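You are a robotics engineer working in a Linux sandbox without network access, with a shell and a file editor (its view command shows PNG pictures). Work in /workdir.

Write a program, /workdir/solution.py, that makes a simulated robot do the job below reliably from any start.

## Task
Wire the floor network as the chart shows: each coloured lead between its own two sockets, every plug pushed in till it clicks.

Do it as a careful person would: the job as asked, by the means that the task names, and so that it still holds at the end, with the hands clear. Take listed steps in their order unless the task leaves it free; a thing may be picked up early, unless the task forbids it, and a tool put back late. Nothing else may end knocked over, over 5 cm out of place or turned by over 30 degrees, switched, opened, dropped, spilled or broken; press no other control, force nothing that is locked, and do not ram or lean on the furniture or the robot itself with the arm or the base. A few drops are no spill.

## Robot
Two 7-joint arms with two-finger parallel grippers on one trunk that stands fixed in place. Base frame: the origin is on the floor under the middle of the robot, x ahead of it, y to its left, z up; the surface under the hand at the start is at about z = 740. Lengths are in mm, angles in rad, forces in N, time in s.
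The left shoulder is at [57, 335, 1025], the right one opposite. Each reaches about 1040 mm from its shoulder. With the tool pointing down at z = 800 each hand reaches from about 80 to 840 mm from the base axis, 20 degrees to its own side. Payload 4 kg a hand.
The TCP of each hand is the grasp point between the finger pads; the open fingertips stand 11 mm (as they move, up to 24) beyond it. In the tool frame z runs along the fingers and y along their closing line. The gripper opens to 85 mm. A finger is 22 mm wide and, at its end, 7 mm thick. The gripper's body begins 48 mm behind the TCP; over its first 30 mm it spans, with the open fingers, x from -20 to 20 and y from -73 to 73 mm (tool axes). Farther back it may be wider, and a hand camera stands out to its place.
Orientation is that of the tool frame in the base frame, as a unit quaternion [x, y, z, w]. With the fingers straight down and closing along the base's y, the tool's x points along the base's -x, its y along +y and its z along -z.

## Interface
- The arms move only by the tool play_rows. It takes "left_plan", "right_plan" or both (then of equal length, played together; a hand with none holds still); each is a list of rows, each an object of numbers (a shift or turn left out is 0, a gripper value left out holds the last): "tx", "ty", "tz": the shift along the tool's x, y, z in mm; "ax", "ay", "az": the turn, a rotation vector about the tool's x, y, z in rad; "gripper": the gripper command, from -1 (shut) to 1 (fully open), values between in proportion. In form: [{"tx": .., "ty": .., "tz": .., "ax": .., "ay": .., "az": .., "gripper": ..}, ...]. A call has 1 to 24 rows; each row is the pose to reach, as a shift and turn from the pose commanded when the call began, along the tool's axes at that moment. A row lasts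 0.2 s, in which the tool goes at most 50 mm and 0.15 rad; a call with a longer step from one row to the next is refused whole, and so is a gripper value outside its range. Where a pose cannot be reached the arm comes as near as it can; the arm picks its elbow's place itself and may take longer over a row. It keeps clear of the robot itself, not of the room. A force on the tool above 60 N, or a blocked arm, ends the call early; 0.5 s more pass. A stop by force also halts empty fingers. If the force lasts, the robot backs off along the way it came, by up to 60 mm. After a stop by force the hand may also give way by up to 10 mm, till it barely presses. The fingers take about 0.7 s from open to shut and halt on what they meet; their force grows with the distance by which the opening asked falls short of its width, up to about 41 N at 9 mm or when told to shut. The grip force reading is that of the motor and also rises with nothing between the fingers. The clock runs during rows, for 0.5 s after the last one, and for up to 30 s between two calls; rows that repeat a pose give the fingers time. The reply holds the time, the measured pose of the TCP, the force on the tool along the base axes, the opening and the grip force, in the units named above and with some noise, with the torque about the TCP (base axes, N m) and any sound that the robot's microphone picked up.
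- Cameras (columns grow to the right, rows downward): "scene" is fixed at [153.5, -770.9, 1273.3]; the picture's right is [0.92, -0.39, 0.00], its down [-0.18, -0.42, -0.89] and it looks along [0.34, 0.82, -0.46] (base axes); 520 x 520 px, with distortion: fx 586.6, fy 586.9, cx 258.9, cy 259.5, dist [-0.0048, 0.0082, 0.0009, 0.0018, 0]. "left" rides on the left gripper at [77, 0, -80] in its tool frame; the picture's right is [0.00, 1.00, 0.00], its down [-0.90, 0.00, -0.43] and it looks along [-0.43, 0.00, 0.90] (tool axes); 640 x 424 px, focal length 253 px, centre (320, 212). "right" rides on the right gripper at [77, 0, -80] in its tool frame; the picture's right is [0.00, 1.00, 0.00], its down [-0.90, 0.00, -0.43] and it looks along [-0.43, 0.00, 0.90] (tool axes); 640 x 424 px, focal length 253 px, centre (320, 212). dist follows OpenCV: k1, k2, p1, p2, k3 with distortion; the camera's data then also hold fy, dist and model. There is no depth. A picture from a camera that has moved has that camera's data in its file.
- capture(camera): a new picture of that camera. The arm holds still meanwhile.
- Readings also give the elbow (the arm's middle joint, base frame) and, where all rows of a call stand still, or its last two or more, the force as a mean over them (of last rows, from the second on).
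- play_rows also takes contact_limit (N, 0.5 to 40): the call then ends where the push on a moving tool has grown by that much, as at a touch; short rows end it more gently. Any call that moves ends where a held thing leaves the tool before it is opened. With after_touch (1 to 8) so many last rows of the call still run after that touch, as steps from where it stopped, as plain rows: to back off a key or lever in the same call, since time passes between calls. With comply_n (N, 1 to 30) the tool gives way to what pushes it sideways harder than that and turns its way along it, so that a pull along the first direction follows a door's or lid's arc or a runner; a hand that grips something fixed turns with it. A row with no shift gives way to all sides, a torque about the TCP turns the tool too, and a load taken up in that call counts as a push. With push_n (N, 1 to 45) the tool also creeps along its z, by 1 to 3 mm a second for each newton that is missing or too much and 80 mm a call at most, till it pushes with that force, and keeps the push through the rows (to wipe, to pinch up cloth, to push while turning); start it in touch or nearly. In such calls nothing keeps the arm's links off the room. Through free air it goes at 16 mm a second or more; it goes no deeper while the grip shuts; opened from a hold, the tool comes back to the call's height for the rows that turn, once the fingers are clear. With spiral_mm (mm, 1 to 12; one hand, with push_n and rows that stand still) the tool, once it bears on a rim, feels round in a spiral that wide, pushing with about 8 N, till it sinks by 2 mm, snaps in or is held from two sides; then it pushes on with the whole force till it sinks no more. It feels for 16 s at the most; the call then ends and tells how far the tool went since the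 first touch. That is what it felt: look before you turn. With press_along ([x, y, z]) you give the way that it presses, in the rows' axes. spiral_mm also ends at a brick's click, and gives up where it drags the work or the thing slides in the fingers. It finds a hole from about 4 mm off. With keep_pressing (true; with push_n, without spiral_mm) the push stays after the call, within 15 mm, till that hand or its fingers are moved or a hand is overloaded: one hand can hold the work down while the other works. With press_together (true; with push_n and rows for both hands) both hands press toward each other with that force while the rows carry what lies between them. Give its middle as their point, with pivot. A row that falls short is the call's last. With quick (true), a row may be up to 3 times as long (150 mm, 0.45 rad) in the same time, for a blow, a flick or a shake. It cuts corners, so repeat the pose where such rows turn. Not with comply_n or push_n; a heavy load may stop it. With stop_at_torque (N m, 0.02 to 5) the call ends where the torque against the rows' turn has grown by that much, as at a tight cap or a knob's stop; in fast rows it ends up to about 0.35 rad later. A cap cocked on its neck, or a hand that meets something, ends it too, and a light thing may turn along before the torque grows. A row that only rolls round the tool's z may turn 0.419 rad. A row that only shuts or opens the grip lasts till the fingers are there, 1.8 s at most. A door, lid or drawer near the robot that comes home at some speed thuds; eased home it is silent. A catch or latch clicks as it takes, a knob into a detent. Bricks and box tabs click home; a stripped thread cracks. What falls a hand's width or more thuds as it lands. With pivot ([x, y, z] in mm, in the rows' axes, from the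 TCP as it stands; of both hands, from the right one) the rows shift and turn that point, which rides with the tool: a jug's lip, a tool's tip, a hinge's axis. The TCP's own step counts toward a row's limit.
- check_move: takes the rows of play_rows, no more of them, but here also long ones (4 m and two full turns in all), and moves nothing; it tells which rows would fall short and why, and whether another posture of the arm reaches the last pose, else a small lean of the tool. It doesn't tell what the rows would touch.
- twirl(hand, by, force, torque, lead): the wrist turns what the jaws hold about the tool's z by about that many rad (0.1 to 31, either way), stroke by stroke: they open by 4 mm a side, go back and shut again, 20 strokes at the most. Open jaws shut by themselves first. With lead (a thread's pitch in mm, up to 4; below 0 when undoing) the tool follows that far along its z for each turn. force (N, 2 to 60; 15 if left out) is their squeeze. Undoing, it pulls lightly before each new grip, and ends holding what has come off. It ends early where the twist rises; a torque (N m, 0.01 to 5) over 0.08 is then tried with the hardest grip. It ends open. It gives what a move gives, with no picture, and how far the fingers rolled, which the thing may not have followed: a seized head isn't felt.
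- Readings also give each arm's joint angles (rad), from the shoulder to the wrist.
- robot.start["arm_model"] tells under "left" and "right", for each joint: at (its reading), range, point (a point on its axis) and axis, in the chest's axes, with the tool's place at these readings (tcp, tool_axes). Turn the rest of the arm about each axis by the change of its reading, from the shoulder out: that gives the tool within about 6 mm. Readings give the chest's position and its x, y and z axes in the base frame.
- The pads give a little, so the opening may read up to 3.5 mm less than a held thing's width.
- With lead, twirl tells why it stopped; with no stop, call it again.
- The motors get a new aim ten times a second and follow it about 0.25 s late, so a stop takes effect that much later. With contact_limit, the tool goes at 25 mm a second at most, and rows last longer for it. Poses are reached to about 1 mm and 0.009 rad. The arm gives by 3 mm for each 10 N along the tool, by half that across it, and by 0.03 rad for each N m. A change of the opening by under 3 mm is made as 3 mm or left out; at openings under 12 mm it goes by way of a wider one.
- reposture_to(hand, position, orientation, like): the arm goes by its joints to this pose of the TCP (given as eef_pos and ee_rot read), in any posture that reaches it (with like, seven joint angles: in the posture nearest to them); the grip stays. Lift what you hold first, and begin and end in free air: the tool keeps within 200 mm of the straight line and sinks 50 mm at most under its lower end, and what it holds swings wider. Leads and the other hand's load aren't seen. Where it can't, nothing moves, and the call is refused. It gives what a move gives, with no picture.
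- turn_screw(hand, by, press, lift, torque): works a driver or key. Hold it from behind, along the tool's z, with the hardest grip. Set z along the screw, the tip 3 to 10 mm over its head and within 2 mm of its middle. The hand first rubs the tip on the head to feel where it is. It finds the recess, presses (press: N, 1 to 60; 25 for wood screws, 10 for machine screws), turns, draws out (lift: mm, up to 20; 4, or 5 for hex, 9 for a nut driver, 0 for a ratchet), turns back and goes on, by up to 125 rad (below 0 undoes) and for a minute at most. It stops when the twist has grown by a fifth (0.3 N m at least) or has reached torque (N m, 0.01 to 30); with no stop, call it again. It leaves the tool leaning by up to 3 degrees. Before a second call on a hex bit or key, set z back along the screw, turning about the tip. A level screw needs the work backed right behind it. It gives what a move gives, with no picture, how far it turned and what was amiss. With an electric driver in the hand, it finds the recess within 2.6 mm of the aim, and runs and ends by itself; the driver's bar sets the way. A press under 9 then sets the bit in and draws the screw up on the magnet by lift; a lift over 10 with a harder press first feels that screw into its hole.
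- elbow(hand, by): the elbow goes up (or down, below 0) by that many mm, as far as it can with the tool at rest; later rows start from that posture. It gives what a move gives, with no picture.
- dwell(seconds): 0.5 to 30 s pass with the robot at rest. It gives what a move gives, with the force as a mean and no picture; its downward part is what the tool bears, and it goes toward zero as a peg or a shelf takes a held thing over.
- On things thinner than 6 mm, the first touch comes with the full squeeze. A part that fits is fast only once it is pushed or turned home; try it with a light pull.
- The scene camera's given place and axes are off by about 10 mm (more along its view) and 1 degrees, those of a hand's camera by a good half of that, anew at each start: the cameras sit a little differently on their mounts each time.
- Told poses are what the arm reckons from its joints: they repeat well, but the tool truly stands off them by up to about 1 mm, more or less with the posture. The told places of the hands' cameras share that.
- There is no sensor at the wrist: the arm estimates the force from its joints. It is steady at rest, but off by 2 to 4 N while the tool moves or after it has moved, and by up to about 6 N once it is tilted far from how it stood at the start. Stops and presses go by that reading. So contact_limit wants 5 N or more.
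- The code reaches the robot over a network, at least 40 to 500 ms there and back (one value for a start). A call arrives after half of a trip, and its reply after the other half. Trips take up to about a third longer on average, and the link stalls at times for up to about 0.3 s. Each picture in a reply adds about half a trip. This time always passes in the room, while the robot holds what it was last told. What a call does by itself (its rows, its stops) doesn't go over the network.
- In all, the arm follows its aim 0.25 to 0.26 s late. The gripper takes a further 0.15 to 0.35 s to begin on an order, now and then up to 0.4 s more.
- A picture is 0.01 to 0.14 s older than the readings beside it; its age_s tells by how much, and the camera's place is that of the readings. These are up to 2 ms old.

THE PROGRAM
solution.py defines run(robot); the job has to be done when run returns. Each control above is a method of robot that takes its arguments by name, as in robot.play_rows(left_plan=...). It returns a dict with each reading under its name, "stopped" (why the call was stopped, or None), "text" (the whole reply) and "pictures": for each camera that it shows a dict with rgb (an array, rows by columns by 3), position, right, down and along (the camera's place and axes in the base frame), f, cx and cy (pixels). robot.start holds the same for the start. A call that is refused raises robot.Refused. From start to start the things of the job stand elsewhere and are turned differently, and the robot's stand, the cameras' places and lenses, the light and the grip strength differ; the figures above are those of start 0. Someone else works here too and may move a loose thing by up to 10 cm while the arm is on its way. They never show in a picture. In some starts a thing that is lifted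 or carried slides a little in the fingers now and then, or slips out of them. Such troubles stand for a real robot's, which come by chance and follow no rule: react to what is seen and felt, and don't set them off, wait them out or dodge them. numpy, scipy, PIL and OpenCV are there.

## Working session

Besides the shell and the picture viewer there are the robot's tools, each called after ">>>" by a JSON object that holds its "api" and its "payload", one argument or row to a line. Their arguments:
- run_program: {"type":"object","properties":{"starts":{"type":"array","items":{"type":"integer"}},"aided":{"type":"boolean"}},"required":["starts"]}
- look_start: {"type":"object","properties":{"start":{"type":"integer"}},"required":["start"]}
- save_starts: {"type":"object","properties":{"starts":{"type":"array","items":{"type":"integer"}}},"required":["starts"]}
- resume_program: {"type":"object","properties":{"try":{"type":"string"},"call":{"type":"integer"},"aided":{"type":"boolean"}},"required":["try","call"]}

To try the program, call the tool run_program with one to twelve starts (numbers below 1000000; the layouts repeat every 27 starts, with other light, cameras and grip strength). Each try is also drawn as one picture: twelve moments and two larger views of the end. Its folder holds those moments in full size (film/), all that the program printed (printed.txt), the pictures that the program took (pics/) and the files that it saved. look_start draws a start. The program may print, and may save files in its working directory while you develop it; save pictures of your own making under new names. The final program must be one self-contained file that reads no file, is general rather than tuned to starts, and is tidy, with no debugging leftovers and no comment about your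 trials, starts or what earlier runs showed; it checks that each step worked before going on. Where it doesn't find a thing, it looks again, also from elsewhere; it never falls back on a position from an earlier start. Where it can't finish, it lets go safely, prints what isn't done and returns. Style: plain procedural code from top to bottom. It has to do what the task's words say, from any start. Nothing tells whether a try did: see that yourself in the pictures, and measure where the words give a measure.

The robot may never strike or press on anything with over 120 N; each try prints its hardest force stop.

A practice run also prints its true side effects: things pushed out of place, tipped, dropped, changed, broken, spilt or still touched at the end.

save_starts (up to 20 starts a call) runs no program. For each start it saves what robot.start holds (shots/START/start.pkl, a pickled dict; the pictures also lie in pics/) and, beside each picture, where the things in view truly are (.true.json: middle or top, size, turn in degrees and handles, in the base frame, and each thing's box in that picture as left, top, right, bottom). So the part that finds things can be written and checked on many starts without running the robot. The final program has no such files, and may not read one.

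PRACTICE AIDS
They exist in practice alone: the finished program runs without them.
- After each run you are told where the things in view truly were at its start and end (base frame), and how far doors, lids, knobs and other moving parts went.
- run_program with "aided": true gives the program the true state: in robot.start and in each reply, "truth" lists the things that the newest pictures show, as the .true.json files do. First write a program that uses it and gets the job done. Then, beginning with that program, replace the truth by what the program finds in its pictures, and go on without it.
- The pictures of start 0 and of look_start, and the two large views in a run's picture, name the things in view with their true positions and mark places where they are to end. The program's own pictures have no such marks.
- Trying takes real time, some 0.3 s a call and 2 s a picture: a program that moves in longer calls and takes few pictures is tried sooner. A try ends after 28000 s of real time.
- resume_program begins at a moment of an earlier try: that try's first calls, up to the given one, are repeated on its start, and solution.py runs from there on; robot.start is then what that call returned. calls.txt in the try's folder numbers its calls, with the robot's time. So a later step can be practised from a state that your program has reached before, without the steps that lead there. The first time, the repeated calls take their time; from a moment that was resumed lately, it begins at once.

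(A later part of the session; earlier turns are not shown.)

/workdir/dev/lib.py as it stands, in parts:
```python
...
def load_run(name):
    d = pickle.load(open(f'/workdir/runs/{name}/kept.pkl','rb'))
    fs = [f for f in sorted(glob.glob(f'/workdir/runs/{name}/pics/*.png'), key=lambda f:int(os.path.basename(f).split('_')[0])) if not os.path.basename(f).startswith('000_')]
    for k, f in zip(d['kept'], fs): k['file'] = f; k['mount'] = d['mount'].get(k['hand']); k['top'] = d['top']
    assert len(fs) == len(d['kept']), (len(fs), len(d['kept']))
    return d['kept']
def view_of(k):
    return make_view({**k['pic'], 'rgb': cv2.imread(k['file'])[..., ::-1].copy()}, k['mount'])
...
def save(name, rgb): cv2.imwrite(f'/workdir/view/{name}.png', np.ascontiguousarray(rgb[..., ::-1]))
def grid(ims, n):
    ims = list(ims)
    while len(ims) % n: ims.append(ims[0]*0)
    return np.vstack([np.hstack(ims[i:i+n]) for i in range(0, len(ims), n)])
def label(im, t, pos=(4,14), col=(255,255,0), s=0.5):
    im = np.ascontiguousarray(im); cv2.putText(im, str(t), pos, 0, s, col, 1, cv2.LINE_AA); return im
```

```bash
cd /workdir && cat src/c_plugs.py src/d_motion.py
```

```text
# ---------------------------------------------------------------- colours

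# Each lead's tint against the table top, as log(red / green) and log(blue / green).
TINTS = {'red': (1.0, 0.08), 'green': (-0.51, -0.36), 'blue': (-0.29, 0.68), 'yellow': (0.26, -0.98)}

# Lowest and highest corners in the board's frame.
TABLE = ((-575, -95, -1), (600, 294, 0))
BOXES = ((-310, -75, 0), (300, 1, 69))
PLANK = ((-330, -85, 0), (350, 4, 20))


def corners(low, high):
    return np.array(list(itertools.product(*zip(low, high))), float)


def backdrop(view, board):
    """Where the picture shows the table top, and where the boxes, or things before them; the gripper is left out."""
    rows, columns = view['rgb'].shape[:2]
    pixels = np.stack(np.meshgrid(np.arange(columns), np.arange(rows)), -1)
    eye = on_board(board, view['p'])
    rays = np.dstack([(pixels - view['c']) / view['f'], np.ones((rows, columns))]) @ view['R'].T
    rays = (on_board(board, view['p'] + rays) - eye).astype(np.float32) + 1e-9

    def distance_to(low, high):
        a, b = (low - eye).astype(np.float32) / rays, (high - eye).astype(np.float32) / rays
        enter, leave = np.minimum(a, b).max(-1), np.maximum(a, b).min(-1)
        return np.where((enter <= leave) & (leave > 0), enter, np.inf)

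    table, boxes, plank = (distance_to(*block) for block in (TABLE, BOXES, PLANK))
    free = free_pixels(view) > 0
    return free & (table < np.minimum(boxes, plank)), free & (boxes < plank)


def add_colours(view, board):
    """Give the view a map from 0 to 1 for each lead's colour; the plugs' pale noses count as white."""
    table, boxes = backdrop(view, board)
    view['valid'] = {colour: table if colour == 'white' else table | boxes for colour in CHART}
    rgb = view['rgb']
    usual = np.median(rgb[table] if table.sum() > 500 else rgb.reshape(-1, 3), 0).astype(np.float32)
    logs = np.log(cv2.GaussianBlur(rgb.astype(np.float32), (0, 0), 0.6) + 6)
    against = logs - np.log(usual + 6)
    tint = against[..., [0, 2]] - against[..., 1:2]
    strength = np.linalg.norm(tint, axis=-1)
    for colour, pure in TINTS.items():
        share = tint @ np.float32(pure) / np.float32(np.dot(pure, pure))
        agrees = share * np.float32(np.linalg.norm(pure)) / (strength + 1e-6)
        view[colour] = np.clip((share - 0.2) / 0.45, 0, 1) * np.clip((agrees - 0.8) / 0.1, 0, 1)
    bare = (table & (strength < 0.3)).astype(np.float32)[..., None]
    nearby = cv2.blur(rgb * bare + 1e-3 * usual, (31, 31)) / (cv2.blur(bare, (31, 31))[..., None] + 1e-3)
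    ground = cv2.medianBlur(np.where(bare > 0, rgb, nearby).astype(np.uint8), 61).astype(np.float32)
    local = logs - np.log(ground + 6)
    pale = local[..., 1] + local[..., 0] + local[..., 2] - 2 * local[..., 1]
    view['white'] = np.clip((pale - 0.15) / 0.25, 0, 1) * np.clip((0.45 - strength) / 0.1, 0, 1)
    return view


DBG = []  #DEV
# ---------------------------------------------------------------- plugs

def ring(x, radius):
    turn = np.arange(8) * np.pi / 4
    return np.c_[np.full(8, x), radius * np.cos(turn), radius * np.sin(turn)]


BOOT = np.vstack([corners(-half, half) for half in np.array([12.2, 6.2, 5.7]) + 0.8 * np.eye(3)])
BOOT_TOP = corners((-12.3, -6.4, 6.0), (12.6, 6.4, 6.1))
NOSE = corners((13, -5.8, -4), (NOSE_TIP, 5.8, 4))
NOSE_TOP = corners((13, -5.4, 3.9), (22, 5.4, 4))
CONE = np.vstack([ring(-13, 4.6), ring(-23, 3.3)])
CABLE = np.vstack([ring(-23, 3.3), ring(-45, 9)])
SURROUND = np.vstack([corners((-17, -11, -9), (NOSE_TIP + 4, 11, 9)), ring(-26, 7)])


def plug_axes(plug):
    return Rot.from_euler('ZYX', [plug['yaw'], -plug['tilt'], plug['roll']]).as_matrix()


def silhouette(view, points, pixels, blur):
    """How far each pixel is covered by the convex body with these corners, from 0 to 1."""
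    shown = project(view, points)
    hull = shown[cv2.convexHull(shown.astype(np.float32), returnPoints=False)[:, 0]]
    edges = np.roll(hull, -1, 0) - hull
    inward = edges[:, ::-1] * [-1, 1] / (np.linalg.norm(edges, axis=1, keepdims=True) + 1e-9)
    depth = (pixels @ inward.T - (hull * inward).sum(1)).min(1)
    return 0.5 + 0.5 * np.tanh(depth / blur)


def plug_pixels(view, plug, margin):
    """The pixels round a plug that no other lead, box or finger hides."""
    mask = np.zeros(view['white'].shape, np.uint8)
    shown = project(view, plug['at'] + margin * SURROUND @ plug_axes(plug).T)
    cv2.fillConvexPoly(mask, cv2.convexHull(np.clip(shown, -2000, 2000).round().astype(np.int32)), 1)
    others = sum(view[colour] for colour in TINTS if colour != plug['colour']) > 0.3
    hidden = cv2.dilate(others.astype(np.uint8), np.ones((3, 3))) > 0
    return np.argwhere((mask > 0) & view['valid'][plug['colour']] & ~hidden)[:, ::-1]


def fit_plug(views, plug):
    """Move the plug's model until its outline fits the colour maps of all views. Adds how well it fits."""
    def posed(x):
        return {**plug, 'at': x[:3], 'yaw': x[3], 'tilt': x[4], 'roll': x[5]}

    def compare(x, shots, blur):
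        """For each pixel: how much colour it must show, how much it may show, and how much it does."""
        axes, bounds = plug_axes(posed(x)), []
        for view, pixels, own, pale in shots:
            def cover(*parts):
                return np.max([silhouette(view, x[:3] + part @ axes.T, pixels, blur) for part in parts], 0)

            if plug['colour'] == 'white':
                bounds.append((cover(BOOT_TOP, NOSE_TOP), cover(BOOT, NOSE, CONE, CABLE), own))
            else:
                body = cover(BOOT, CONE)
                bounds.append((body, np.maximum(body, cover(CABLE)), own))
                bounds.append(0.4 * np.array([cover(NOSE_TOP) * (1 - body), cover(NOSE), pale]))
        return np.concatenate(bounds, axis=1)

    def misfit(x, shots, blur):
        must, may, seen = compare(x, shots, blur)
        return np.r_[np.clip(seen, must, may) - seen, (x[2] - height) / 4, x[4] / 0.12, x[5] / 0.2]

    x, height = np.r_[plug['at'], plug['yaw'], plug['tilt'], plug['roll']], plug['at'][2]
    for blur, margin in ((3.0, 1.35), (1.0, 1.0)):
        shots = []
        for view in views:
            pixels = plug_pixels(view, posed(x), margin)
            maps = [cv2.GaussianBlur(view[name], (0, 0), 0.7 * blur) for name in (plug['colour'], 'white')]
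            shots.append((view, pixels, *(image[pixels[:, 1], pixels[:, 0]] for image in maps)))
        x = least_squares(misfit, x, args=(shots, blur), x_scale=[1, 1, 1, 0.05, 0.05, 0.1], max_nfev=15, ftol=1e-3).x
    must, may, seen = compare(x, shots, 1.0)
    return {**posed(x), 'fit': 1 - (np.abs(np.clip(seen, must, may) - seen).sum() + 5) / (must.sum() + 5)}


def level_map(views, colour, origin, cell, shape):
    """How much of a colour shows at the points of a level grid in every view that sees them."""
    least, count = np.ones(shape, np.float32), np.zeros(shape, int)
    for view in views:
        both = np.dstack([view[colour], view['valid'][colour].astype(np.float32)])
        flat, seen = resample(view, origin, [cell, 0, 0], [0, cell, 0], shape, both)
        seen &= flat[..., 1] > 0.99
        least = np.where(seen, np.minimum(least, flat[..., 0]), least)
        count += seen
    return least * (count >= min(2, len(views)))


def find_plugs(views, colour, middle, reach, levels):
    """The plugs of a colour within reach of a place, best fit first. Their axes are sought at these levels of z."""
    cell, size = 1.5, int(reach / 0.75)
    origins = [np.array([middle[0] - reach, middle[1] - reach, z]) for z in levels]
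    maps = [level_map(views, colour, origin, cell, (size, size)) for origin in origins]
    disc = cv2.getStructuringElement(cv2.MORPH_ELLIPSE, (9, 9)).astype(np.float32)
    thick = np.array([cv2.filter2D(flat, -1, disc / disc.sum()) for flat in maps])
    peak = thick.max(0)
    count, labels = cv2.connectedComponents((peak > 0.62).astype(np.uint8))
    blobs = sorted((labels == k for k in range(1, count)), key=lambda blob: -peak[blob].sum())
    plugs = []
    for blob in blobs[:4]:
        level = np.maximum(thick[:, blob] - 0.6, 0).sum(1).argmax()
        centre = np.average(np.argwhere(blob), axis=0, weights=np.maximum(thick[level][blob] - 0.6, 1e-3))
        yaw = plug_heading(maps[level], centre, cell)
        at = origins[level] + [*(cell * centre), 0]
        if colour == 'white':
            at[2] = max(at[2] - 5, min(levels))
            guesses = [(at - 4 * heading(turned), turned) for turned in (yaw, yaw + np.pi)]
        else:
            guesses = [(at + heading(turned), turned) for turned in (yaw, yaw + np.pi)]
        fits = [fit_plug(views, dict(colour=colour, at=at, yaw=yaw, tilt=0.0, roll=0.0)) for at, yaw in guesses]
        DBG.append([round(float(f['fit']), 2) for f in fits])  #DEV
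        plugs.append(fits[1] if fits[1]['fit'] > fits[0]['fit'] + 0.03 else fits[0])
    return sorted((plug for plug in plugs if plug['fit'] > 0.55), key=lambda plug: -plug['fit'])


def plug_heading(flat, centre, cell):
    """A plug's blob is long, and its cable leaves it at the back."""
    yaws = np.radians(np.arange(0, 360, 5))

    def mean_along(distances, turn=0.0):
        rows, columns = centre[:, None, None] + np.multiply.outer([np.cos(yaws + turn), np.sin(yaws + turn)], distances / cell)
        return cv2.remap(flat, columns.astype(np.float32), rows.astype(np.float32), cv2.INTER_LINEAR).mean(1)

    near, far = np.arange(8.0, 17), np.arange(24.0, 44)
    length = mean_along(near) + mean_along(-near) - mean_along(near, np.pi / 2) - mean_along(-near, np.pi / 2)
    cable = np.max([mean_along(-far, turn) for turn in np.radians(np.arange(-15, 16, 5))], 0)
    return yaws[(length + 0.5 * mean_along(-far) + cable - mean_along(far)).argmax()]


# ---------------------------------------------------------------- the arms

def arm_geometry(start, hand):
    model = start['arm_model'][hand]
    point = np.array(model['point'])
    joints = [point[1], point[3], point[5], np.array(model['tcp'])]
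    return dict(side=SIDE[hand], shoulder=np.array([*point[0][:2], point[1][2]]) + start['chest position'],
                links=np.linalg.norm(np.diff(joints, axis=0), axis=1), limit=np.array(model['range'])[:, 1])


def joint_angles(arm, poses, swivel, flipped):
    """The joints for each pose, with the elbow swung outward by swivel and the wrist bent one way or the other."""
    place, axes = np.array([p for p, _ in poses], float), np.array([R for _, R in poses])
    upper, fore, tool = arm['links']
    reach = place - tool * axes[:, :, 2] - arm['shoulder']
    span = np.linalg.norm(reach, axis=1, keepdims=True)
    ahead = reach / span
    bend = np.arccos(np.clip((span[:, 0] ** 2 - upper ** 2 - fore ** 2) / (2 * upper * fore), -1, 1))
    lift = np.arccos(np.clip((upper ** 2 + span ** 2 - fore ** 2) / (2 * upper * span), -1, 1))
    above = UP - ahead[:, 2:] * ahead
    above /= np.linalg.norm(above, axis=1, keepdims=True)
    side = arm['side']
    outward = np.cos(swivel) * above + np.sin(swivel) * side * np.cross(above, ahead)
    along, hinge = np.cos(lift) * ahead + np.sin(lift) * outward, np.cross(outward, ahead)
    shoulder = Rot.from_matrix(np.stack([np.cross(hinge, along), hinge, along], -1))
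    forearm = shoulder * Rot.from_rotvec(np.outer(bend, [0, 1, 0]))
    wrist = (forearm.inv() * Rot.from_matrix(axes * [-1, -1, 1])).as_euler('ZYZ')
    if flipped:
        wrist = wrist * [1, -1, 1] + [np.pi, 0, np.pi]
    return wrap(np.c_[shoulder.as_euler('ZYZ'), bend, wrist] * [-side, 1, side, 1, side, 1, side])


def joint_room(arm, path):
    """How far a path of joint angles stays from the joints' ends and from a straight elbow or wrist."""
    path = np.unwrap(path, axis=0)
    return min((arm['limit'] - np.abs(path)).min(), path[:, 3].min() - 0.15, np.abs(path[:, 5]).min() - 0.1)


def pose_of(job, hand):
    now = job['now']
    return np.array(now[hand + '_eef_pos'], float), Rot.from_quat(now[hand + '_ee_rot']).as_matrix()


def in_steps(poses, shift, turn):
    """The poses after the first, with more between them so that no step is longer than shift and turn."""
    steps = []
    for (p, R), (goal, goal_rot) in zip(poses, poses[1:]):
        rotation = Rot.from_matrix(R.T @ goal_rot).as_rotvec()
        count = int(max(np.linalg.norm(goal - p) / shift, np.linalg.norm(rotation) / turn)) + 1
        for part in np.arange(1, count + 1) / count:
            steps.append((p + part * (goal - p), R @ Rot.from_rotvec(part * rotation).as_matrix()))
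    return steps


def as_rows(start, poses):
    p, R = start
    moves = [np.r_[R.T @ (goal - p), Rot.from_matrix(R.T @ goal_rot).as_rotvec()] for goal, goal_rot in poses]
    return [dict(zip(('tx', 'ty', 'tz', 'ax', 'ay', 'az'), map(float, row))) for row in moves]


def play(job, hand, rows, **options):
    job['now'] = job['robot'].play_rows(**{hand + '_plan': rows}, **options)
    log(job, 'play', hand, len(rows), options)  #DEV
    return job['now']


def move(job, hand, poses, shift=45.0, **options):
    """Go through the poses on straight lines; True if the hand arrived."""
    steps = in_steps([pose_of(job, hand)] + poses, shift, 0.13)
    for first in range(0, len(steps), 23):
        rows = as_rows(pose_of(job, hand), steps[first:first + 23])
        reply = play(job, hand, rows + rows[-1:], **options)
        if reply['stopped'] or np.linalg.norm(pose_of(job, hand)[0] - steps[first:first + 23][-1][0]) > 4:
            return False
    return True


def in_reach(job, hand, poses):
    start = pose_of(job, hand)
    reply = job['robot'].check_move(**{hand + '_plan': as_rows(start, poses)})
    if 'fall short' in reply['text']: note(job, 'check', reply['text'])  #DEV
    return 'fall short' not in reply['text']


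def set_jaws(job, hand, opening):
    """Open or shut the fingers and give the width that they reached."""
    return play(job, hand, [dict(gripper=2 * opening / 85 - 1)] * 3)[hand + '_width']


def reposture(job, hand, pose, swivel, flipped):
    like = joint_angles(job['arm'][hand], [pose], swivel, flipped)[0]
    try:
        job['now'] = job['robot'].reposture_to(hand=hand, position=pose[0].tolist(), like=like.tolist(),
                                               orientation=Rot.from_matrix(pose[1]).as_quat().tolist())
    except job['robot'].Refused:
        note(job, 'reposture refused', hand, pose[0], like)  #DEV
        return False
    log(job, 'reposture', hand, swivel, flipped)  #DEV
    return not job['now']['stopped']


def look(job, hand):
    reply = job['robot'].capture(camera=hand)
    keep(job, hand, reply)  #DEV
    return make_view(reply['pictures'][hand], job['mount'][hand])


def station(hand, yaw=0.0):
    """A pose in free air, well before the board, at which the arm may change its posture."""
    return np.array([410.0, 250.0 * SIDE[hand], 950.0]), tool_rot(yaw, 0.3)


def rise(job, hand):
    """Straight up out of the reach of the boxes and leads."""
    p, R = pose_of(job, hand)
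    return p[2] > 890 or move(job, hand, [(np.array([p[0], p[1], 900.0]), R)])


def park(job, hand):
    """Take a hand out of the other's way, keeping its posture."""
    rise(job, hand)
    p, R = pose_of(job, hand)
    move(job, hand, [(np.array([380.0, 560.0 * SIDE[hand], 1030.0]), R)])
```

```bash
cd /workdir && cat src/e_plan.py src/z_dev.py dev/aided1.py dev/lib.py dev/lg.sh
```

```text
# ---------------------------------------------------------------- planning a grasp

def hand_outline(opening):
    """Points on the gripper, its camera and the wrist, in the tool's frame."""
    back = np.r_[0:110:6, 110:340:15]
    knots = [0, 38, 48, 70, 90, 110, 150, 340]
    wide = np.interp(back, knots, [opening / 2 + 7, opening / 2 + 13, opening / 2 + 33, 56 + opening / 4, 68, 68, 48, 48])
    deep = np.interp(back, knots, [11, 11, 18, 20, 20, 40, 48, 48])
    body = [np.c_[x * deep, y * wide, FINGER_TIP - back] for x in (-1, 1) for y in (-1, 0, 1)]
    camera = list(itertools.product((58, 98), (-23, 23), (-70, -105)))
    return np.vstack(body + [camera])


def clearance(job, hand, pose):
    """How far the hand stays from the boxes, their plank, the things behind them and the seated plugs."""
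    p, R = pose
    points = on_board(job['board'][hand], p + hand_outline(GRASP_OPENING) @ R.T)
    blocks = [((-312, -80, -99), (302, 0, 68)), ((-332, -90, -99), (322, 2, 18)), ((-700, -500, -99), (700, -95, 280))]
    blocks += [((SOCKETS[name] - 7, 0, 35), (SOCKETS[name] + 7, 36, 49)) for name in job['seated']]
    return min(np.maximum(low - points, points - high).max(1).min() for low, high in np.array(blocks))


def grasp_pose(plug, pitch, roll, raised=0.0):
    """The fingers astride the boot, their lowest corner just off the table."""
    R = tool_rot(plug['yaw'], pitch, roll)
    height = 1.5 + raised + 11 * np.sin(pitch) + 16 * abs(np.sin(roll)) - AXIS_HEIGHT
    upright = tool_rot(plug['yaw'], 0.0, roll)[:, 2]
    tips = plug['at'] - heading(plug['yaw']) + height * upright / upright[2]
    return tips - FINGER_TIP * R[:, 2], R


def look_poses(job, hand, grasp):
    """Two poses from which the camera sees the plug: one to the side and higher, one on the way down to it."""
    p, R = grasp
    hover = p - 75 * R[:, 2]
    aside = R[:, 1] * [1, 1, 0]
    aside *= -np.sign(aside @ heading(job['board'][hand][3]) + 1e-6)
    return (hover + 70 * aside + 45 * UP, R), (hover, R)


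def tip_pose(board, along, gap, held, pitch, height=0.0):
    """The pose that puts the held plug's tip a gap before a socket. The tip is at held in the tool's frame."""
    R = tool_rot(board[3], pitch)
    return socket_place(board, along) - gap * heading(board[3]) + height * UP - R @ held, R


def nominal_tip(plug, pitch):
    p, R = grasp_pose(plug, pitch, 0.0)
    return R.T @ (plug['at'] + NOSE_TIP * heading(plug['yaw']) - p)


def carry_poses(job, hand, grasp, along, held, pitch):
    """From the grasp up, across and down to the stand-off before the socket."""
    board = job['board'][hand]
    over = tip_pose(board, along, STAND_OFF, held, pitch, CARRY_HEIGHT - SOCKET_HEIGHT)
    p, R = grasp
    clear = p - 30 * R[:, 2]
    return [(clear, R), (np.r_[clear[:2], over[0][2]], R), over, tip_pose(board, along, STAND_OFF, held, pitch)]


def plan_grasp(job, plug, along):
    """The ways to take the plug to a socket, best first: which hand, how it leans and how its arm is bent."""
    plans = []
    for hand, pitch in itertools.product(SIDE, (0.2, 0.35, 0.5, 0.65)):
        rolls = [roll for roll in (0.0, 0.2, -0.2, 0.35, -0.35, 0.5, -0.5)
                 if clearance(job, hand, grasp_pose(plug, pitch, roll)) > 3]
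        if not rolls:
            continue
        grasp, held = grasp_pose(plug, pitch, rolls[0]), nominal_tip(plug, pitch)
        poses = [station(hand), *look_poses(job, hand, grasp), grasp,
                 *carry_poses(job, hand, grasp, along, held, pitch), tip_pose(job['board'][hand], along, -16, held, pitch)]
        poses = in_steps(poses, 80.0, 0.3)
        crossing = max(0.0, -SIDE[hand] * plug['at'][1])
        for flipped, swivel in itertools.product((False, True), np.arange(-0.1, 1.2, 0.2)):
            room = joint_room(job['arm'][hand], joint_angles(job['arm'][hand], poses, swivel, flipped))
            if room > 0.05:
                cost = (4 * max(0.0, 0.4 - room) + 2 * abs(pitch - 0.35) + 2 * abs(rolls[0]) + 0.3 * abs(swivel - 0.5)
                        + crossing / 400 + 0.25 * (hand != job['hand']) + 0.15 * (flipped != is_flipped(job, hand)))
                plans.append(dict(hand=hand, pitch=pitch, roll=rolls[0], swivel=swivel, flipped=flipped, cost=cost))
    return sorted(plans, key=lambda plan: plan['cost'])


def is_flipped(job, hand):
    return job['now'][hand + '_joint angles'][5] < 0


def travel(job, plan, pose):
    """Bring the planned hand to a pose in the planned posture, with the other hand out of its way."""
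    hand, swivel, flipped = plan['hand'], plan['swivel'], plan['flipped']
    if job['hand'] != hand:
        park(job, job['hand'])
        job['hand'] = hand
    rise(job, hand)
    if is_flipped(job, hand) != flipped or not in_reach(job, hand, [pose]):
        move(job, hand, [(station(hand)[0], pose_of(job, hand)[1])])
        if not reposture(job, hand, station(hand), swivel, flipped):
            return False
    if not move(job, hand, [pose]):
        return False
    wanted = joint_angles(job['arm'][hand], [pose], swivel, flipped)[0]
    off = np.abs(wanted - job['now'][hand + '_joint angles']).max()
    note(job, 'posture off', round(off, 2))  #DEV
    return off < 0.35 or (off < 1.6 and reposture(job, hand, pose, swivel, flipped))


import pickle, time
def note(job, *a):
    with open('log.txt', 'a') as f:
        print(f"[{job['now']['time_s']:.0f}]", *[np.round(x, 2).tolist() if isinstance(x, np.ndarray) else round(x, 2) if isinstance(x, float) else x for x in a], file=f)
def log(job, what, hand, *a):
    r = job['now']
    extra = [l for l in r['text'].split('\n') if 'reach' in l or 'touch' in l or 'left the' in l]
    with open('moves.txt', 'a') as f:
        print(f"[{r['time_s']:.0f}]", what, hand, *[{k: v for k, v in x.items() if k != 'press_along'} if isinstance(x, dict) else x for x in a], r[hand + '_eef_pos'], 'F', r[hand + '_force'], 'w', r[hand + '_width'], 'q', np.round(r[hand + '_joint angles'], 1).tolist(), r['stopped'], r.get('heard'), extra, file=f)
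    if r.get('heard'): note(job, 'HEARD', r['heard'])
    if r['stopped'] and 'sank' not in r['stopped']: note(job, 'STOPPED', r['stopped'])
def keep(job, hand, reply):
    pic = {k: v for k, v in reply['pictures'][hand].items() if k != 'rgb'}
    job.setdefault('kept', []).append(dict(hand=hand, pic=pic, truth=reply.get('truth'), tag=job.get('tag'), reading={k: v for k, v in job['now'].items() if k.startswith(hand) or k == 'time_s'}, board=dict(job.get('board', {})), seated=list(job.get('seated', []))))
    if reply.get('truth'): job['truth'] = reply['truth']
    pickle.dump(dict(kept=job['kept'], mount=job['mount'], top=job.get('top')), open('kept.pkl', 'wb'))

SURVEY = [(450, 220, 890, -0.5, 0.3, 0.0), (450, 220, 880, 0.1, 0.5, 0.0), (470, 200, 880, 0.5, 0.0, 0.3), (480, 230, 890, 1.4, 0.1, 0.0), (440, 230, 990, 0.2, 0.1, 0.0)]

def move_both(job, goals):
    steps = {hand: in_steps([pose_of(job, hand), goal], 45.0, 0.13) for hand, goal in goals.items()}
    count = max(map(len, steps.values())) + 1
    plans = {hand + '_plan': as_rows(pose_of(job, hand), (path + path[-1:] * count)[:count]) for hand, path in steps.items()}
    job['now'] = job['robot'].play_rows(**plans)
    log(job, 'both', 'left'); log(job, 'both', 'right')

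def survey(job):
    robot = job['robot']
    shut = [dict(gripper=-1.0)] * 3
    job['now'] = robot.play_rows(left_plan=shut, right_plan=shut)
    for hand in sorted(SIDE, key=lambda hand: SIDE[hand] * pose_of(job, hand)[0][1]):
        reposture(job, hand, (np.array([420.0, 260.0 * SIDE[hand], 1020.0]), tool_rot(0.2 * SIDE[hand], 0.1)), 0.5, False)
    pictures = {hand: [] for hand in SIDE}
    job['tag'] = 'survey'
    for x, y, z, yaw, pitch, roll in SURVEY:
        move_both(job, {hand: (np.array([x, side * y, z], float), tool_rot(side * yaw, pitch, side * roll)) for hand, side in SIDE.items()})
        for hand in SIDE:
            reply = robot.capture(camera=hand); keep(job, hand, reply)
            pictures[hand].append(reply['pictures'][hand])
    views, tops = {}, []
    for hand, side in SIDE.items():
        job['mount'][hand], top, misfit = calibrate(pictures[hand], (500, 200 * side))
        note(job, 'calibrated', hand, job['mount'][hand], top, misfit)
        tops.append(top)
        views[hand] = [make_view(picture, job['mount'][hand]) for picture in pictures[hand]]
    job['top'] = np.mean(tops)
    every = views['left'] + views['right']
    board, count = fine_board(every, rough_board(every, job['top']), 10.0)
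    job['board'] = {hand: fine_board(views[hand], board, 1.0)[0] for hand in SIDE}
    note(job, 'board', board, count, job['board']['left'], job['board']['right'])
    park(job, 'right'); job['hand'] = 'left'

def true_plugs(job):
    truth = job['now'].get('truth') or job['truth']
    for t in truth:
        pass
    known = job.setdefault('known', {})
    for colour in CHART:
        ts = [t for t in truth if t['name'] == colour + ' plug']
        ps = [dict(colour=colour, at=np.array(t['centre']) - [0, 0, 0.5], yaw=np.radians(t['yaw'] + 90), tilt=t.get('tilt'), ft=t.get('foot_top_z')) for t in ts]
        if len(ps) == 2: known[colour] = ps
        elif len(ps) == 1 and colour in known:
            k = int(np.argmin([np.linalg.norm(q['at'] - ps[0]['at']) for q in known[colour]])); known[colour][k] = ps[0]
    return known

def loose(job, colour):
    b = job['board']['left']
    ps = [p for p in true_plugs(job)[colour] if not (on_board(b, p['at'])[1] < 20 and on_board(b, p['at'])[2] > 35)]
    return sorted(ps, key=lambda p: on_board(b, p['at'])[0])

def state(job):
    b = job['board']['left']
    note(job, 'state', ' | '.join(c[0] + ' ' + ' '.join('%d,%d,%d@%d/%s' % (*on_board(b, p['at']), np.degrees(wrap(p['yaw'] - b[3])), p['tilt']) for p in loose(job, c)) for c in CHART))

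def in_hand(job, hand, colour, what):
    p, R = pose_of(job, hand)
    q = min(true_plugs(job)[colour], key=lambda q: np.linalg.norm(q['at'] - p))
    note(job, what, 'in hand', R.T @ (q['at'] - p), 'tilt', q['tilt'], 'w', job['now'][hand + '_width'], 'F', job['now'][hand + '_force'])
    return R.T @ (q['at'] - p)

def wire(job, colour, end):
    name = CHART[colour][end]; along = SOCKETS[name]
    plug = loose(job, colour)[-end]
    plans = plan_grasp(job, plug, along)
    note(job, '=== ', colour, name, on_board(job['board']['left'], plug['at']), plans[:1] and {k: round(v, 2) if isinstance(v, float) else v for k, v in plans[0].items()})
    if not plans: return False
    plan = plans[0]; hand, pitch = plan['hand'], plan['pitch']
    side, hover = look_poses(job, hand, grasp_pose(plug, pitch, plan['roll']))
    if not travel(job, plan, side):
        note(job, 'travel failed'); return False
    if abs(job['now'][hand + '_width'] - GRASP_OPENING) > 3: set_jaws(job, hand, GRASP_OPENING)
    job['tag'] = ('side', colour, end, plan); look(job, hand)
    move(job, hand, [hover])
    job['tag'] = ('hover', colour, end, plan); look(job, hand)
    now = loose(job, colour)[-end]
    if np.linalg.norm(now['at'] - plug['at']) > 10:
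        note(job, 'MOVED', now['at'] - plug['at']); return False
    plug = now
    grasp, held = grasp_pose(plug, pitch, plan['roll']), nominal_tip(plug, pitch)
    carry = carry_poses(job, hand, grasp, along, held, pitch)
    if not in_reach(job, hand, [grasp] + carry + [tip_pose(job['board'][hand], along, -16, held, pitch)]):
        note(job, 'NOT IN REACH'); return False
    move(job, hand, [(grasp[0] - 20 * grasp[1][:, 2], grasp[1])])
    ok = move(job, hand, [grasp], shift=5, contact_limit=8)
    width = set_jaws(job, hand, 0)
    first = in_hand(job, hand, colour, 'grasped %s' % ok)
    if not 13 < width < 16:
        job['tag'] = ('bad', colour, end, plan); look(job, hand)
        note(job, 'BAD WIDTH'); set_jaws(job, hand, GRASP_OPENING); move(job, hand, [hover]); return False
    if not move(job, hand, carry, shift=25):
        note(job, 'CARRY FAILED')
    job['tag'] = ('standoff', colour, end, plan); view = look(job, hand)
    second = in_hand(job, hand, colour, 'standoff')
    if job['now'][hand + '_width'] < 10:
        note(job, 'LOST'); set_jaws(job, hand, GRASP_OPENING); return False
    if np.linalg.norm(second - first) > 2.5:
        note(job, 'SLID', second - first); held = held + second - first
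    board, count = fine_board([view], job['board'][hand], 1.0)
    note(job, 'local board', count, socket_place(board, along) - socket_place(job['board'][hand], along))
    for push in (30, 45):
        if push == 30: move(job, hand, [tip_pose(board, along, 2.5, held, pitch)], shift=8)
        p0, R = pose_of(job, hand)
        t0 = job['now']['time_s']
        r = play(job, hand, [{}] * 4, push_n=push, spiral_mm=4, press_along=(R.T @ heading(board[3])).tolist())
        p, R = pose_of(job, hand)
        note(job, 'pushed', push, r.get('heard'), 'dt', r['time_s'] - t0, 'tip', on_board(board, p + R @ held) - [along, 0, 42], [l for l in r['text'].split('\n') if 'touch' in l])
        if 'snap' in str(r.get('heard')): break
    else:
        job['tag'] = ('nosnap', colour, end, plan); look(job, hand)
        note(job, 'NO SNAP')
    job['seated'].append(name)
    set_jaws(job, hand, GRASP_OPENING)
    p, R = pose_of(job, hand)
    up = p - 45 * R[:, 2]
    move(job, hand, [(up, R), (np.r_[up[:2] - 110 * heading(board[3])[:2], 960], tool_rot(board[3], 0.15))])
    job['tag'] = ('after', colour, end, plan); look(job, hand)
    state(job)
    return True

def run(robot):
    job = dict(robot=robot, now=robot.start, truth=robot.start['truth'], arm={hand: arm_geometry(robot.start, hand) for hand in SIDE}, mount={}, seated=[])
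    true_plugs(job)
    survey(job)
    state(job)
    for colour, end in [(c, 0) for c in CHART] + [(c, 1) for c in ('green', 'white', 'red', 'blue', 'yellow')]:
        for attempt in range(2):
            if wire(job, colour, end): break
    job['tag'] = 'end'
    park(job, job['hand']); look(job, job['hand'])
    print('seated', len(job['seated']))
import pickle, glob, os, sys, time
import numpy as np
np.set_printoptions(precision=2, suppress=True, linewidth=190)
for part in ('a_head','b_vision','c_plugs','d_motion','e_plan'):
    if os.path.exists(f'/workdir/src/{part}.py'):
        exec(compile(open(f'/workdir/src/{part}.py').read(), part, 'exec'))
def note(*a): pass
def load_run(name):
    d = pickle.load(open(f'/workdir/runs/{name}/kept.pkl','rb'))
    fs = [f for f in sorted(glob.glob(f'/workdir/runs/{name}/pics/*.png'), key=lambda f:int(os.path.basename(f).split('_')[0])) if not os.path.basename(f).startswith('000_')]
    for k, f in zip(d['kept'], fs): k['file'] = f; k['mount'] = d['mount'].get(k['hand']); k['top'] = d['top']
    assert len(fs) == len(d['kept']), (len(fs), len(d['kept']))
    return d['kept']
def view_of(k):
    return make_view({**k['pic'], 'rgb': cv2.imread(k['file'])[..., ::-1].copy()}, k['mount'])
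def topdown(view, board, h=0.0, u0=-700, u1=750, d0=-120, d1=380, res=1.0):
    right, out = heading(board[3]-np.pi/2), -heading(board[3])
    return resample(view, board[:3] + (h-42)*UP + u0*right + d0*out, res*out, res*right, (int((d1-d0)/res), int((u1-u0)/res)))
def save(name, rgb): cv2.imwrite(f'/workdir/view/{name}.png', np.ascontiguousarray(rgb[..., ::-1]))
def grid(ims, n):
    ims = list(ims)
    while len(ims) % n: ims.append(ims[0]*0)
    return np.vstack([np.hstack(ims[i:i+n]) for i in range(0, len(ims), n)])
def label(im, t, pos=(4,14), col=(255,255,0), s=0.5):
    im = np.ascontiguousarray(im); cv2.putText(im, str(t), pos, 0, s, col, 1, cv2.LINE_AA); return im
#!/bin/bash
cut -c1-260 runs/$1/log.txt | grep -v -E "posture off|HEARD snap|calibrated|local board" | sed -E "s/np.float64//g; s/'//g; s/the (left|right) tool went since the first touch/went/; s/; the commanded.*//; s/in hand //; s/hand: //; s/flipped: //"
```

View /workdir/start0/pics/000_scene.png

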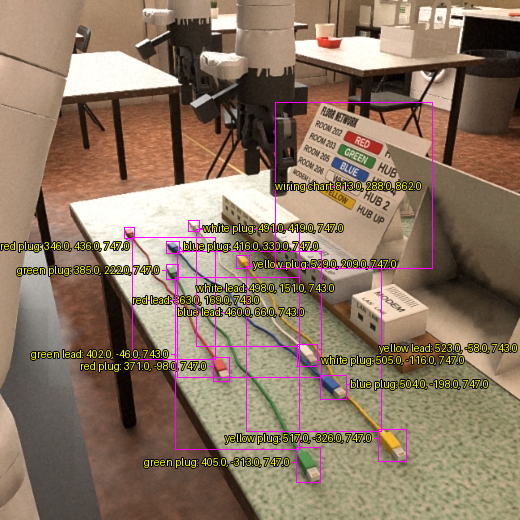

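```bash
cd /workdir && ls runs/010_start0 runs/010_start0/pics | head -80; ls shots/0; ls view | head -100; cat dev/t_find.py; cat dev/x1.py
```

```text
runs/010_start0:
calls.txt
film
film.png
kept.pkl
log.txt
moves.txt
pics
printed.txt
solution.py

runs/010_start0/pics:
000_left.json
000_left.png
000_right.json
000_right.png
000_scene.json
000_scene.png
006_left.json
006_left.png
007_right.json
007_right.png
010_left.json
010_left.png
011_right.json
011_right.png
013_left.json
013_left.png
014_right.json
014_right.png
017_left.json
017_left.png
018_right.json
018_right.png
020_left.json
020_left.png
021_right.json
021_right.png
029_left.json
029_left.png
031_left.json
031_left.png
039_left.json
039_left.png
045_left.json
045_left.png
048_left.json
048_left.png
052_left.json
052_left.png
054_left.json
054_left.png
061_left.json
061_left.png
068_left.json
068_left.png
072_left.json
072_left.png
074_left.json
074_left.png
081_left.json
081_left.png
090_left.json
090_left.png
094_left.json
094_left.png
096_left.json
096_left.png
103_left.json
103_left.png
109_left.json
109_left.png
113_left.json
113_left.png
115_left.json
115_left.png
122_left.json
122_left.png
128_left.json
128_left.png
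pics
start.pkl
a.png
b.png
g.png
hand0.png
hand1.png
hand2.png
scene0.png
scene1.png
scene2.png
from lib import *
def tplugs(k):
    return [dict(colour=t['name'].split()[0],at=np.array(t['centre'])-[0,0,0.5],yaw=np.radians(t['yaw']+90),tilt=np.radians(t['tilt']-90)) for t in k['truth'] if 'plug' in t['name']]
if __name__=='__main__':
  for run in sys.argv[1:]:
    K=load_run(run); print(run)
    for i,k in enumerate(K):
        if k['tag'][0]!='hover': continue
        ks=[q for q in K[i-2:i+1] if q['tag'][0] in ('side','ahead','hover') and q['tag'][1:3]==k['tag'][1:3]]
        b=k['board'][k['hand']]; vs=[add_colours(view_of(q),b) for q in ks]; h=k['hand']; c=k['tag'][1]
        p=np.array(k['reading'][h+'_eef_pos']); R=Rot.from_quat(k['reading'][h+'_ee_rot']).as_matrix(); mid=p+98*R[:,2]
        T=min([t for t in tplugs(k) if t['colour']==c],key=lambda t:np.linalg.norm(t['at']-mid))
        DBG.clear(); t=time.time(); ps=find_plugs(vs,c,mid,110,k['top']+np.arange(6.5,48,4)); t=time.time()-t
        if not ps: print(' ',i,c,'NONE'); continue
        P=ps[0]; e=(P['at']-T['at'])@Rot.from_euler('z',T['yaw']).as_matrix()
        print(f"  {i} {c:6} err {e.round(1)} yaw {np.degrees(wrap(P['yaw']-T['yaw'])):.1f} tilt {np.degrees(P['tilt']):.1f}/{np.degrees(T['tilt']):.0f} roll {np.degrees(P['roll']):.0f} h {P['at'][2]-k['top']:.1f} fit {DBG} {t:.1f}s")

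def run(robot):
    job = dict(robot=robot, now=robot.dwell(seconds=0.5), mount={}, seated=[])
    hand='left'; board=np.array([721.37,185.63,781.49,0.1215]); along=128.0; pitch=0.35
    held=nominal_tip(dict(at=np.zeros(3),yaw=0.0),pitch)
    def rep(tag):
        r=job['now']; p,R=pose_of(job,hand)
        q=min([t for t in r['truth'] if t['name']=='yellow plug'],key=lambda t:np.linalg.norm(t['centre']-p))
        e=Rot.from_matrix(R*[-1,1,-1]).as_euler('ZXY')
        print(f"{r['time_s']:.0f}",tag,'tip',np.round(on_board(board,p+R@held)-[along,0,42],1),'ypr',np.round([e[0]-board[3],-e[2],e[1]],3),'F',r[hand+'_force'],r.get(hand+'_mean force'),'plug',np.round(on_board(board,np.array(q['centre']))-[along,0,42],1),q['yaw'],q['tilt'],r.get('heard'),(r['stopped'] or '')[27:70])
    def along_rows(ds):
        p,R=pose_of(job,hand); return as_rows((p,R),[(p+d*heading(board[3]),R) for d in ds])
    def out():
        play(job,hand,along_rows([-3,-6,-9,-12,-15,-18,-21,-24,-24])); rep('out')
    def front(du,dz):
        move(job,hand,[tip_pose(board,along+du,6,held,pitch,dz)],shift=8); move(job,hand,[tip_pose(board,along+du,2.5,held,pitch,dz)],shift=8); rep('front')
    front(0,0.3)
    for k in range(12):
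        play(job,hand,along_rows([1,2,2,2])); rep('step')
        if job['now'].get('heard') or job['now']['stopped']: break
    out()
    front(2,-2)
    p,R=pose_of(job,hand); d=(R.T@heading(board[3])).tolist()
    play(job,hand,[{}]*4,push_n=8,spiral_mm=4,press_along=d); rep('spiral8')
    play(job,hand,along_rows(np.arange(1,21)*1.0),contact_limit=40); rep('cl40')
    out()
    front(-2,2)
    p,R=pose_of(job,hand); d=(R.T@heading(board[3])).tolist()
    play(job,hand,[{}]*4,push_n=8,spiral_mm=4,press_along=d); rep('spiral8')
    play(job,hand,[{}]*8,push_n=40,press_along=d); rep('push40')
    out()
```

```bash
cd /workdir/dev && cat > t_m.py <<'E'
from lib import *
K=load_run('010_start1')
for i,k in enumerate(K): print(i,k['hand'],k['tag'] if isinstance(k['tag'],str) else k['tag'][:3], end=' | ')
ims=[label(view_of(K[i])['rgb'],K[i]['tag'][:3]) for i in (18,19,20,21,34,35)]
save('a',grid(ims,2))
print(K[19]['truth'][:4])
E
python t_m.py
```

```text
0 left survey | 1 right survey | 2 left survey | 3 right survey | 4 left survey | 5 right survey | 6 left survey | 7 right survey | 8 left survey | 9 right survey | 10 left ('side', 'yellow', 0) | 11 left ('hover', 'yellow', 0) | 12 left ('standoff', 'yellow', 0) | 13 left ('after', 'yellow', 0) | 14 left ('side', 'white', 0) | 15 left ('hover', 'white', 0) | 16 left ('standoff', 'white', 0) | 17 left ('after', 'white', 0) | 18 left ('side', 'blue', 0) | 19 left ('hover', 'blue', 0) | 20 left ('standoff', 'blue', 0) | 21 left ('after', 'blue', 0) | 22 left ('side', 'green', 0) | 23 left ('hover', 'green', 0) | 24 left ('standoff', 'green', 0) | 25 left ('after', 'green', 0) | 26 left ('side', 'red', 0) | 27 left ('hover', 'red', 0) | 28 left ('standoff', 'red', 0) | 29 left ('nosnap', 'red', 0) | 30 left ('after', 'red',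 0) | 31 left ('side', 'green', 1) | 32 left ('hover', 'green', 1) | 33 left ('standoff', 'green', 1) | 34 left ('nosnap', 'green', 1) | 35 left ('after', 'green', 1) | 36 left ('side', 'white', 1) | 37 left ('hover', 'white', 1) | 38 left ('standoff', 'white', 1) | 39 left ('after', 'white', 1) | 40 left ('side', 'red', 1) | 41 left ('hover', 'red', 1) | 42 left ('standoff', 'red', 1) | 43 left ('after', 'red', 1) | 44 left ('side', 'blue', 1) | 45 left ('hover', 'blue', 1) | 46 left ('standoff', 'blue', 1) | 47 left ('nosnap', 'blue', 1) | 48 left ('after', 'blue', 1) | 49 left ('side', 'yellow', 1) | 50 left ('hover', 'yellow', 1) | 51 left ('bad', 'yellow', 1) | 52 left ('side', 'yellow', 1) | 53 left ('hover', 'yellow', 1) | 54 left ('bad', 'yellow', 1) | 55 left end | [{'name': 'red lead', 'centre': [484.0, 307.0, 743.0], 'corners': [[490.0, 552.0, 747.0], [479.0, 62.0, 747.0], [479.0, 62.0, 747.0], [490.0, 552.0, 747.0]], 'top_z': 747.0}, {'name': 'red plug', 'centre': [491.0, 574.0, 747.0], 'size': [14.0, 14.0, 49.0], 'yaw': -1.0, 'tilt': 90, 'foot_top_z': [740.0, 753.0]}, {'name': 'red plug', 'centre': [479.0, 40.0, 747.0], 'size': [14.0, 14.0, 49.0], 'yaw': 179.0, 'tilt': 90, 'foot_top_z': [740.0, 753.0]}, {'name': 'green lead', 'centre': [524.0, 85.0, 743.0], 'corners': [[494.0, 328.0, 747.0], [494.0, 328.0, 747.0], [555.0, -159.0, 747.0], [555.0, -159.0, 747.0]], 'top_z': 747.0}]
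```

View /workdir/view/a.png

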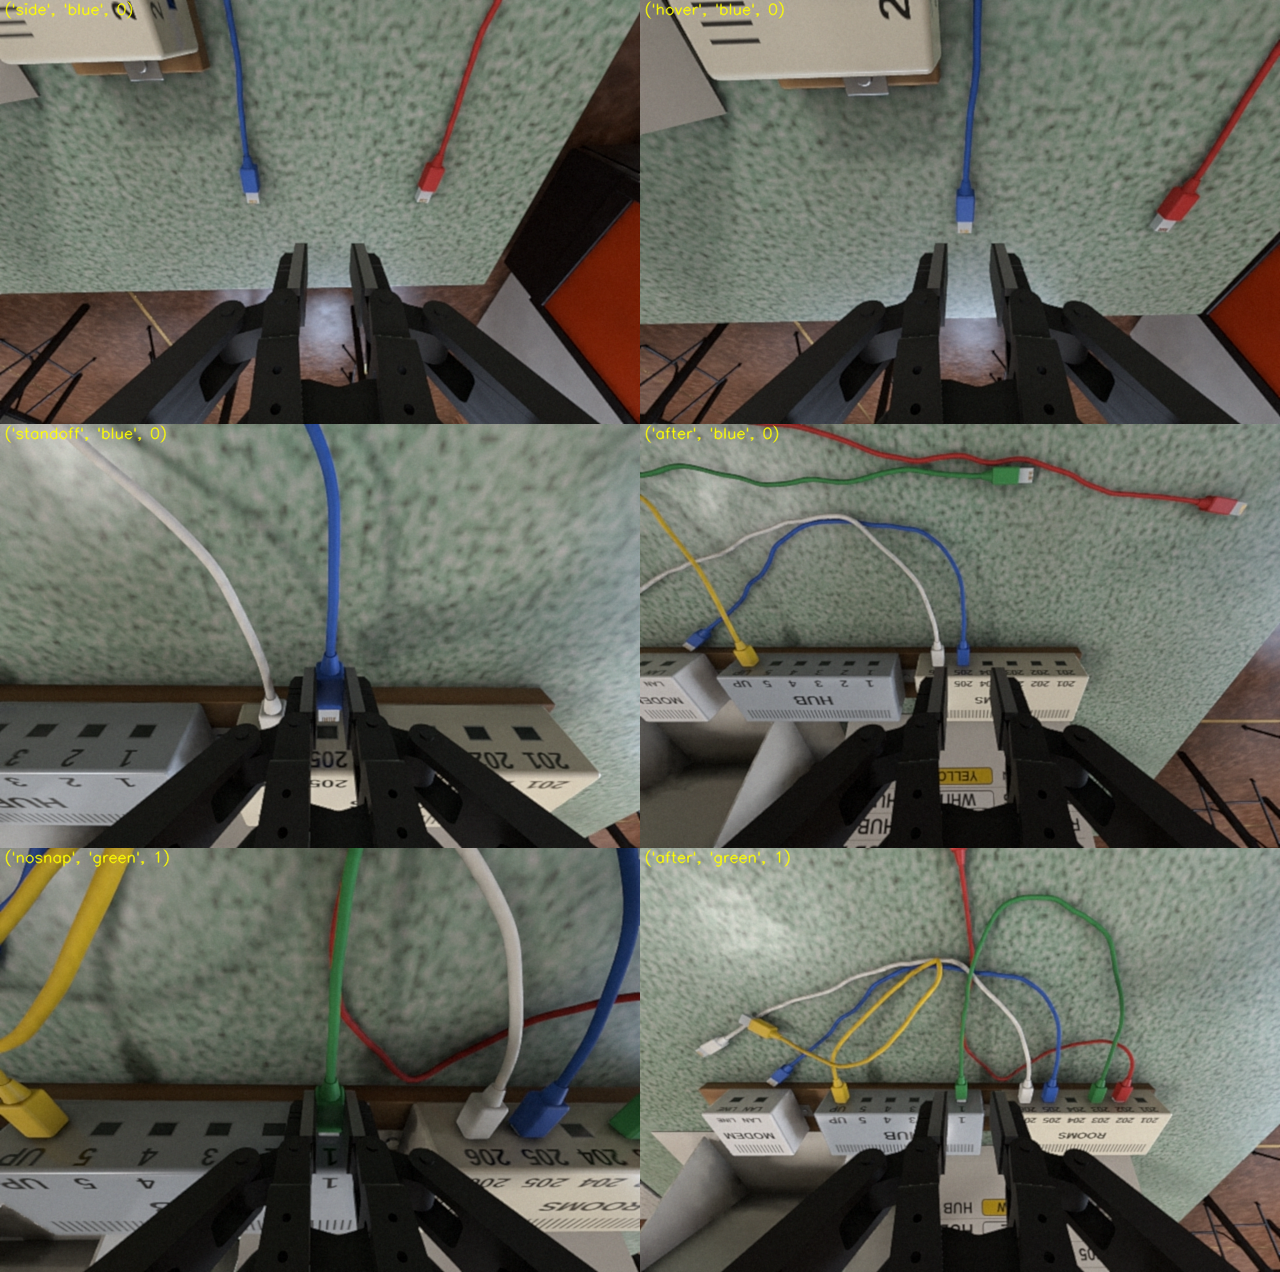

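```bash
cd /workdir && grep -h -E "SLID|LOST|MOVED" runs/0*/log.txt | head; grep -h "board" runs/008*/log.txt runs/010*/log.txt runs/008*/printed.txt 2>/dev/null | grep -v local | cut -c1-120 | head -20; cat runs/011_start1/printed.txt | cut -c1-220; tail -5 runs/011_start1/calls.txt
```

```text
[185] LOST
[363] SLID [-2.58, -1.35, 6.92]
[22] board [589.07, 133.11, 781.29, 0.08] 58 [589.11, 133.11, 781.0, 0.07] [589.1, 133.0, 781.7, 0.07]
[26] board [720.24, 185.87, 782.38, 0.12] 38 [721.37, 185.63, 781.49, 0.12] [719.95, 187.16, 782.82, 0.12]
[33] board [656.16, -204.43, 781.23, -0.21] 44 [655.32, -203.84, 780.79, -0.21] [655.9, -204.46, 781.84, -0.21]
[23] board [576.1, 74.7, 781.28, 0.11] 60 [576.02, 74.47, 780.92, 0.11] [577.19, 76.05, 781.16, 0.11]
54 front tip [-0.3  2.3  1.1] ypr [-0.003  0.351  0.005] F [-1.2, -0.1, 1.5] None plug [-0.9 29.   0.5] -83.0 90 None 
55 step tip [0.6 0.8 1.3] ypr [-0.003  0.351  0.005] F [-1.6, 0.5, 1.5] [-1.55, 0.09, 1.4] plug [ 0.2 28.1  0.5] -83.0 90 None 
57 step tip [-0.2 -1.6  1.2] ypr [-0.003  0.351  0.005] F [-0.6, 0.6, 1.6] [-0.78, 0.4, 1.59] plug [-0.6 26.   0.5] -83.0 90 None 
58 step tip [ 0.3 -3.3  1. ] ypr [-0.002  0.352 -0.003] F [-1.2, 1.6, 0.4] [-1.57, 1.48, 0.7] plug [-0.3 24.   0.5] -83.0 90 None 
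60 step tip [ 0.1 -4.4  1. ] ypr [-0.004  0.35  -0.002] F [-3.5, 1.0, 1.1] [-3.63, 0.94, 1.1] plug [-0.2 23.   0.5] -83.0 90 None 
61 step tip [ 0.5 -5.4  1.1] ypr [-0.004  0.348 -0.   ] F [-6.4, 0.6, 2.0] [-6.55, 0.61, 2.01] plug [-0.1 22.   0.5] -83.0 90 None 
62 step tip [ 0.7 -7.7  1.1] ypr [-0.004  0.348 -0.002] F [-4.8, 0.1, 2.3] [-5.0, 0.16, 2.19] plug [ 0.1 20.   0.5] -83.0 90 None 
64 step tip [ 0.5 -8.3  0.8] ypr [-0.004  0.348 -0.   ] F [-7.5, 0.8, 3.5] [-7.74, 0.78, 3.38] plug [ 0.3 19.1  0.5] -83.0 90 None 
65 step tip [ 0.5 -8.6  0.8] ypr [-0.004  0.346 -0.   ] F [-9.5, 0.8, 3.8] [-9.38, 0.94, 3.77] plug [ 0.3 19.1  0.5] -83.0 89 None 
66 step tip [ 0.4 -8.9  1. ] ypr [-0.003  0.342  0.002] F [-13.8, 2.1, 5.4] [-13.75, 2.09, 5.38] plug [ 0.4 18.1  0.5] -83.0 89 None 
68 step tip [ 0.2 -9.5  0.9] ypr [-0.003  0.338  0.004] F [-16.8, 2.6, 6.3] [-16.85, 2.75, 6.32] plug [ 0.4 18.1  0.5] -83.0 89 None 
69 step tip [  0.5 -12.3   0.9] ypr [-0.003  0.34   0.002] F [-14.9, 2.8, 4.9] [-16.89, 3.5, 5.91] plug [-0.2 15.   0.5] -83.0 89 None 
71 step tip [  0.3 -14.3   0.9] ypr [-0.003  0.342  0.002] F [-15.1, 3.3, 6.0] [-15.1, 3.39, 6.11] plug [ 0.  13.   0.5] -83.0 89 snap 
73 out tip [-0.3  1.7  0.6] ypr [-0.002  0.352 -0.001] F [1.4, -0.2, 0.6] None plug [-0.9 29.   0.5] -83.0 90 pop 
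75 front tip [ 1.7  2.  -2. ] ypr [0.005 0.347 0.002] F [-0.3, -2.3, 2.1] None plug [ 2.  29.3 -2.5] -83.0 90 None 
86 spiral8 tip [ 0.4 -5.7  0.7] ypr [0.004 0.288 0.012] F [-1.3, -0.4, 1.0] [-7.64, -0.08, 1.9] plug [-0.1 22.   2.5] -83.0 86 None ): it sank and bears again, or is held from
90 cl40 tip [  0.2 -10.   -0.7] ypr [0.006 0.263 0.02 ] F [-34.7, 7.5, 8.0] None plug [ 0.5 17.1  1.5] -82.0 87 None 
92 out tip [-0.4 -2.4  0.7] ypr [0.004 0.293 0.014] F [-0.1, -1.8, 0.6] None plug [-0.5 25.   2.5] -83.0 89 None 
95 front tip [-2.2  3.5  2.2] ypr [0.003 0.355 0.002] F [-0.7, -0.9, 1.8] None plug [-2.2 30.8  1.5] -83.0 93 None 
112 spiral8 tip [  0.1 -10.1  -0.5] ypr [-0.002  0.3   -0.024] F [-10.0, -3.0, -4.8] [-7.04, -1.41, 2.52] plug [-0.6 17.9  0.5] -83.0 90 None 
115 push40 tip [  0.3 -15.3  -1.2] ypr [-0.003  0.27  -0.016] F [-38.3, 3.7, 6.5] [-32.64, 1.88, 3.81] plug [ 0.  13.   0.5] -83.0 89 snap 
117 out tip [  0.4 -15.1  -0.8] ypr [-0.003  0.306 -0.031] F [5.1, -7.8, -5.3] None plug [ 0.  13.   0.5] -83.0 91 None 
54 93.7 s play_rows
55 94.7 s play_rows
56 112.5 s play_rows
57 114.7 s play_rows
58 117.1 s play_rows
```

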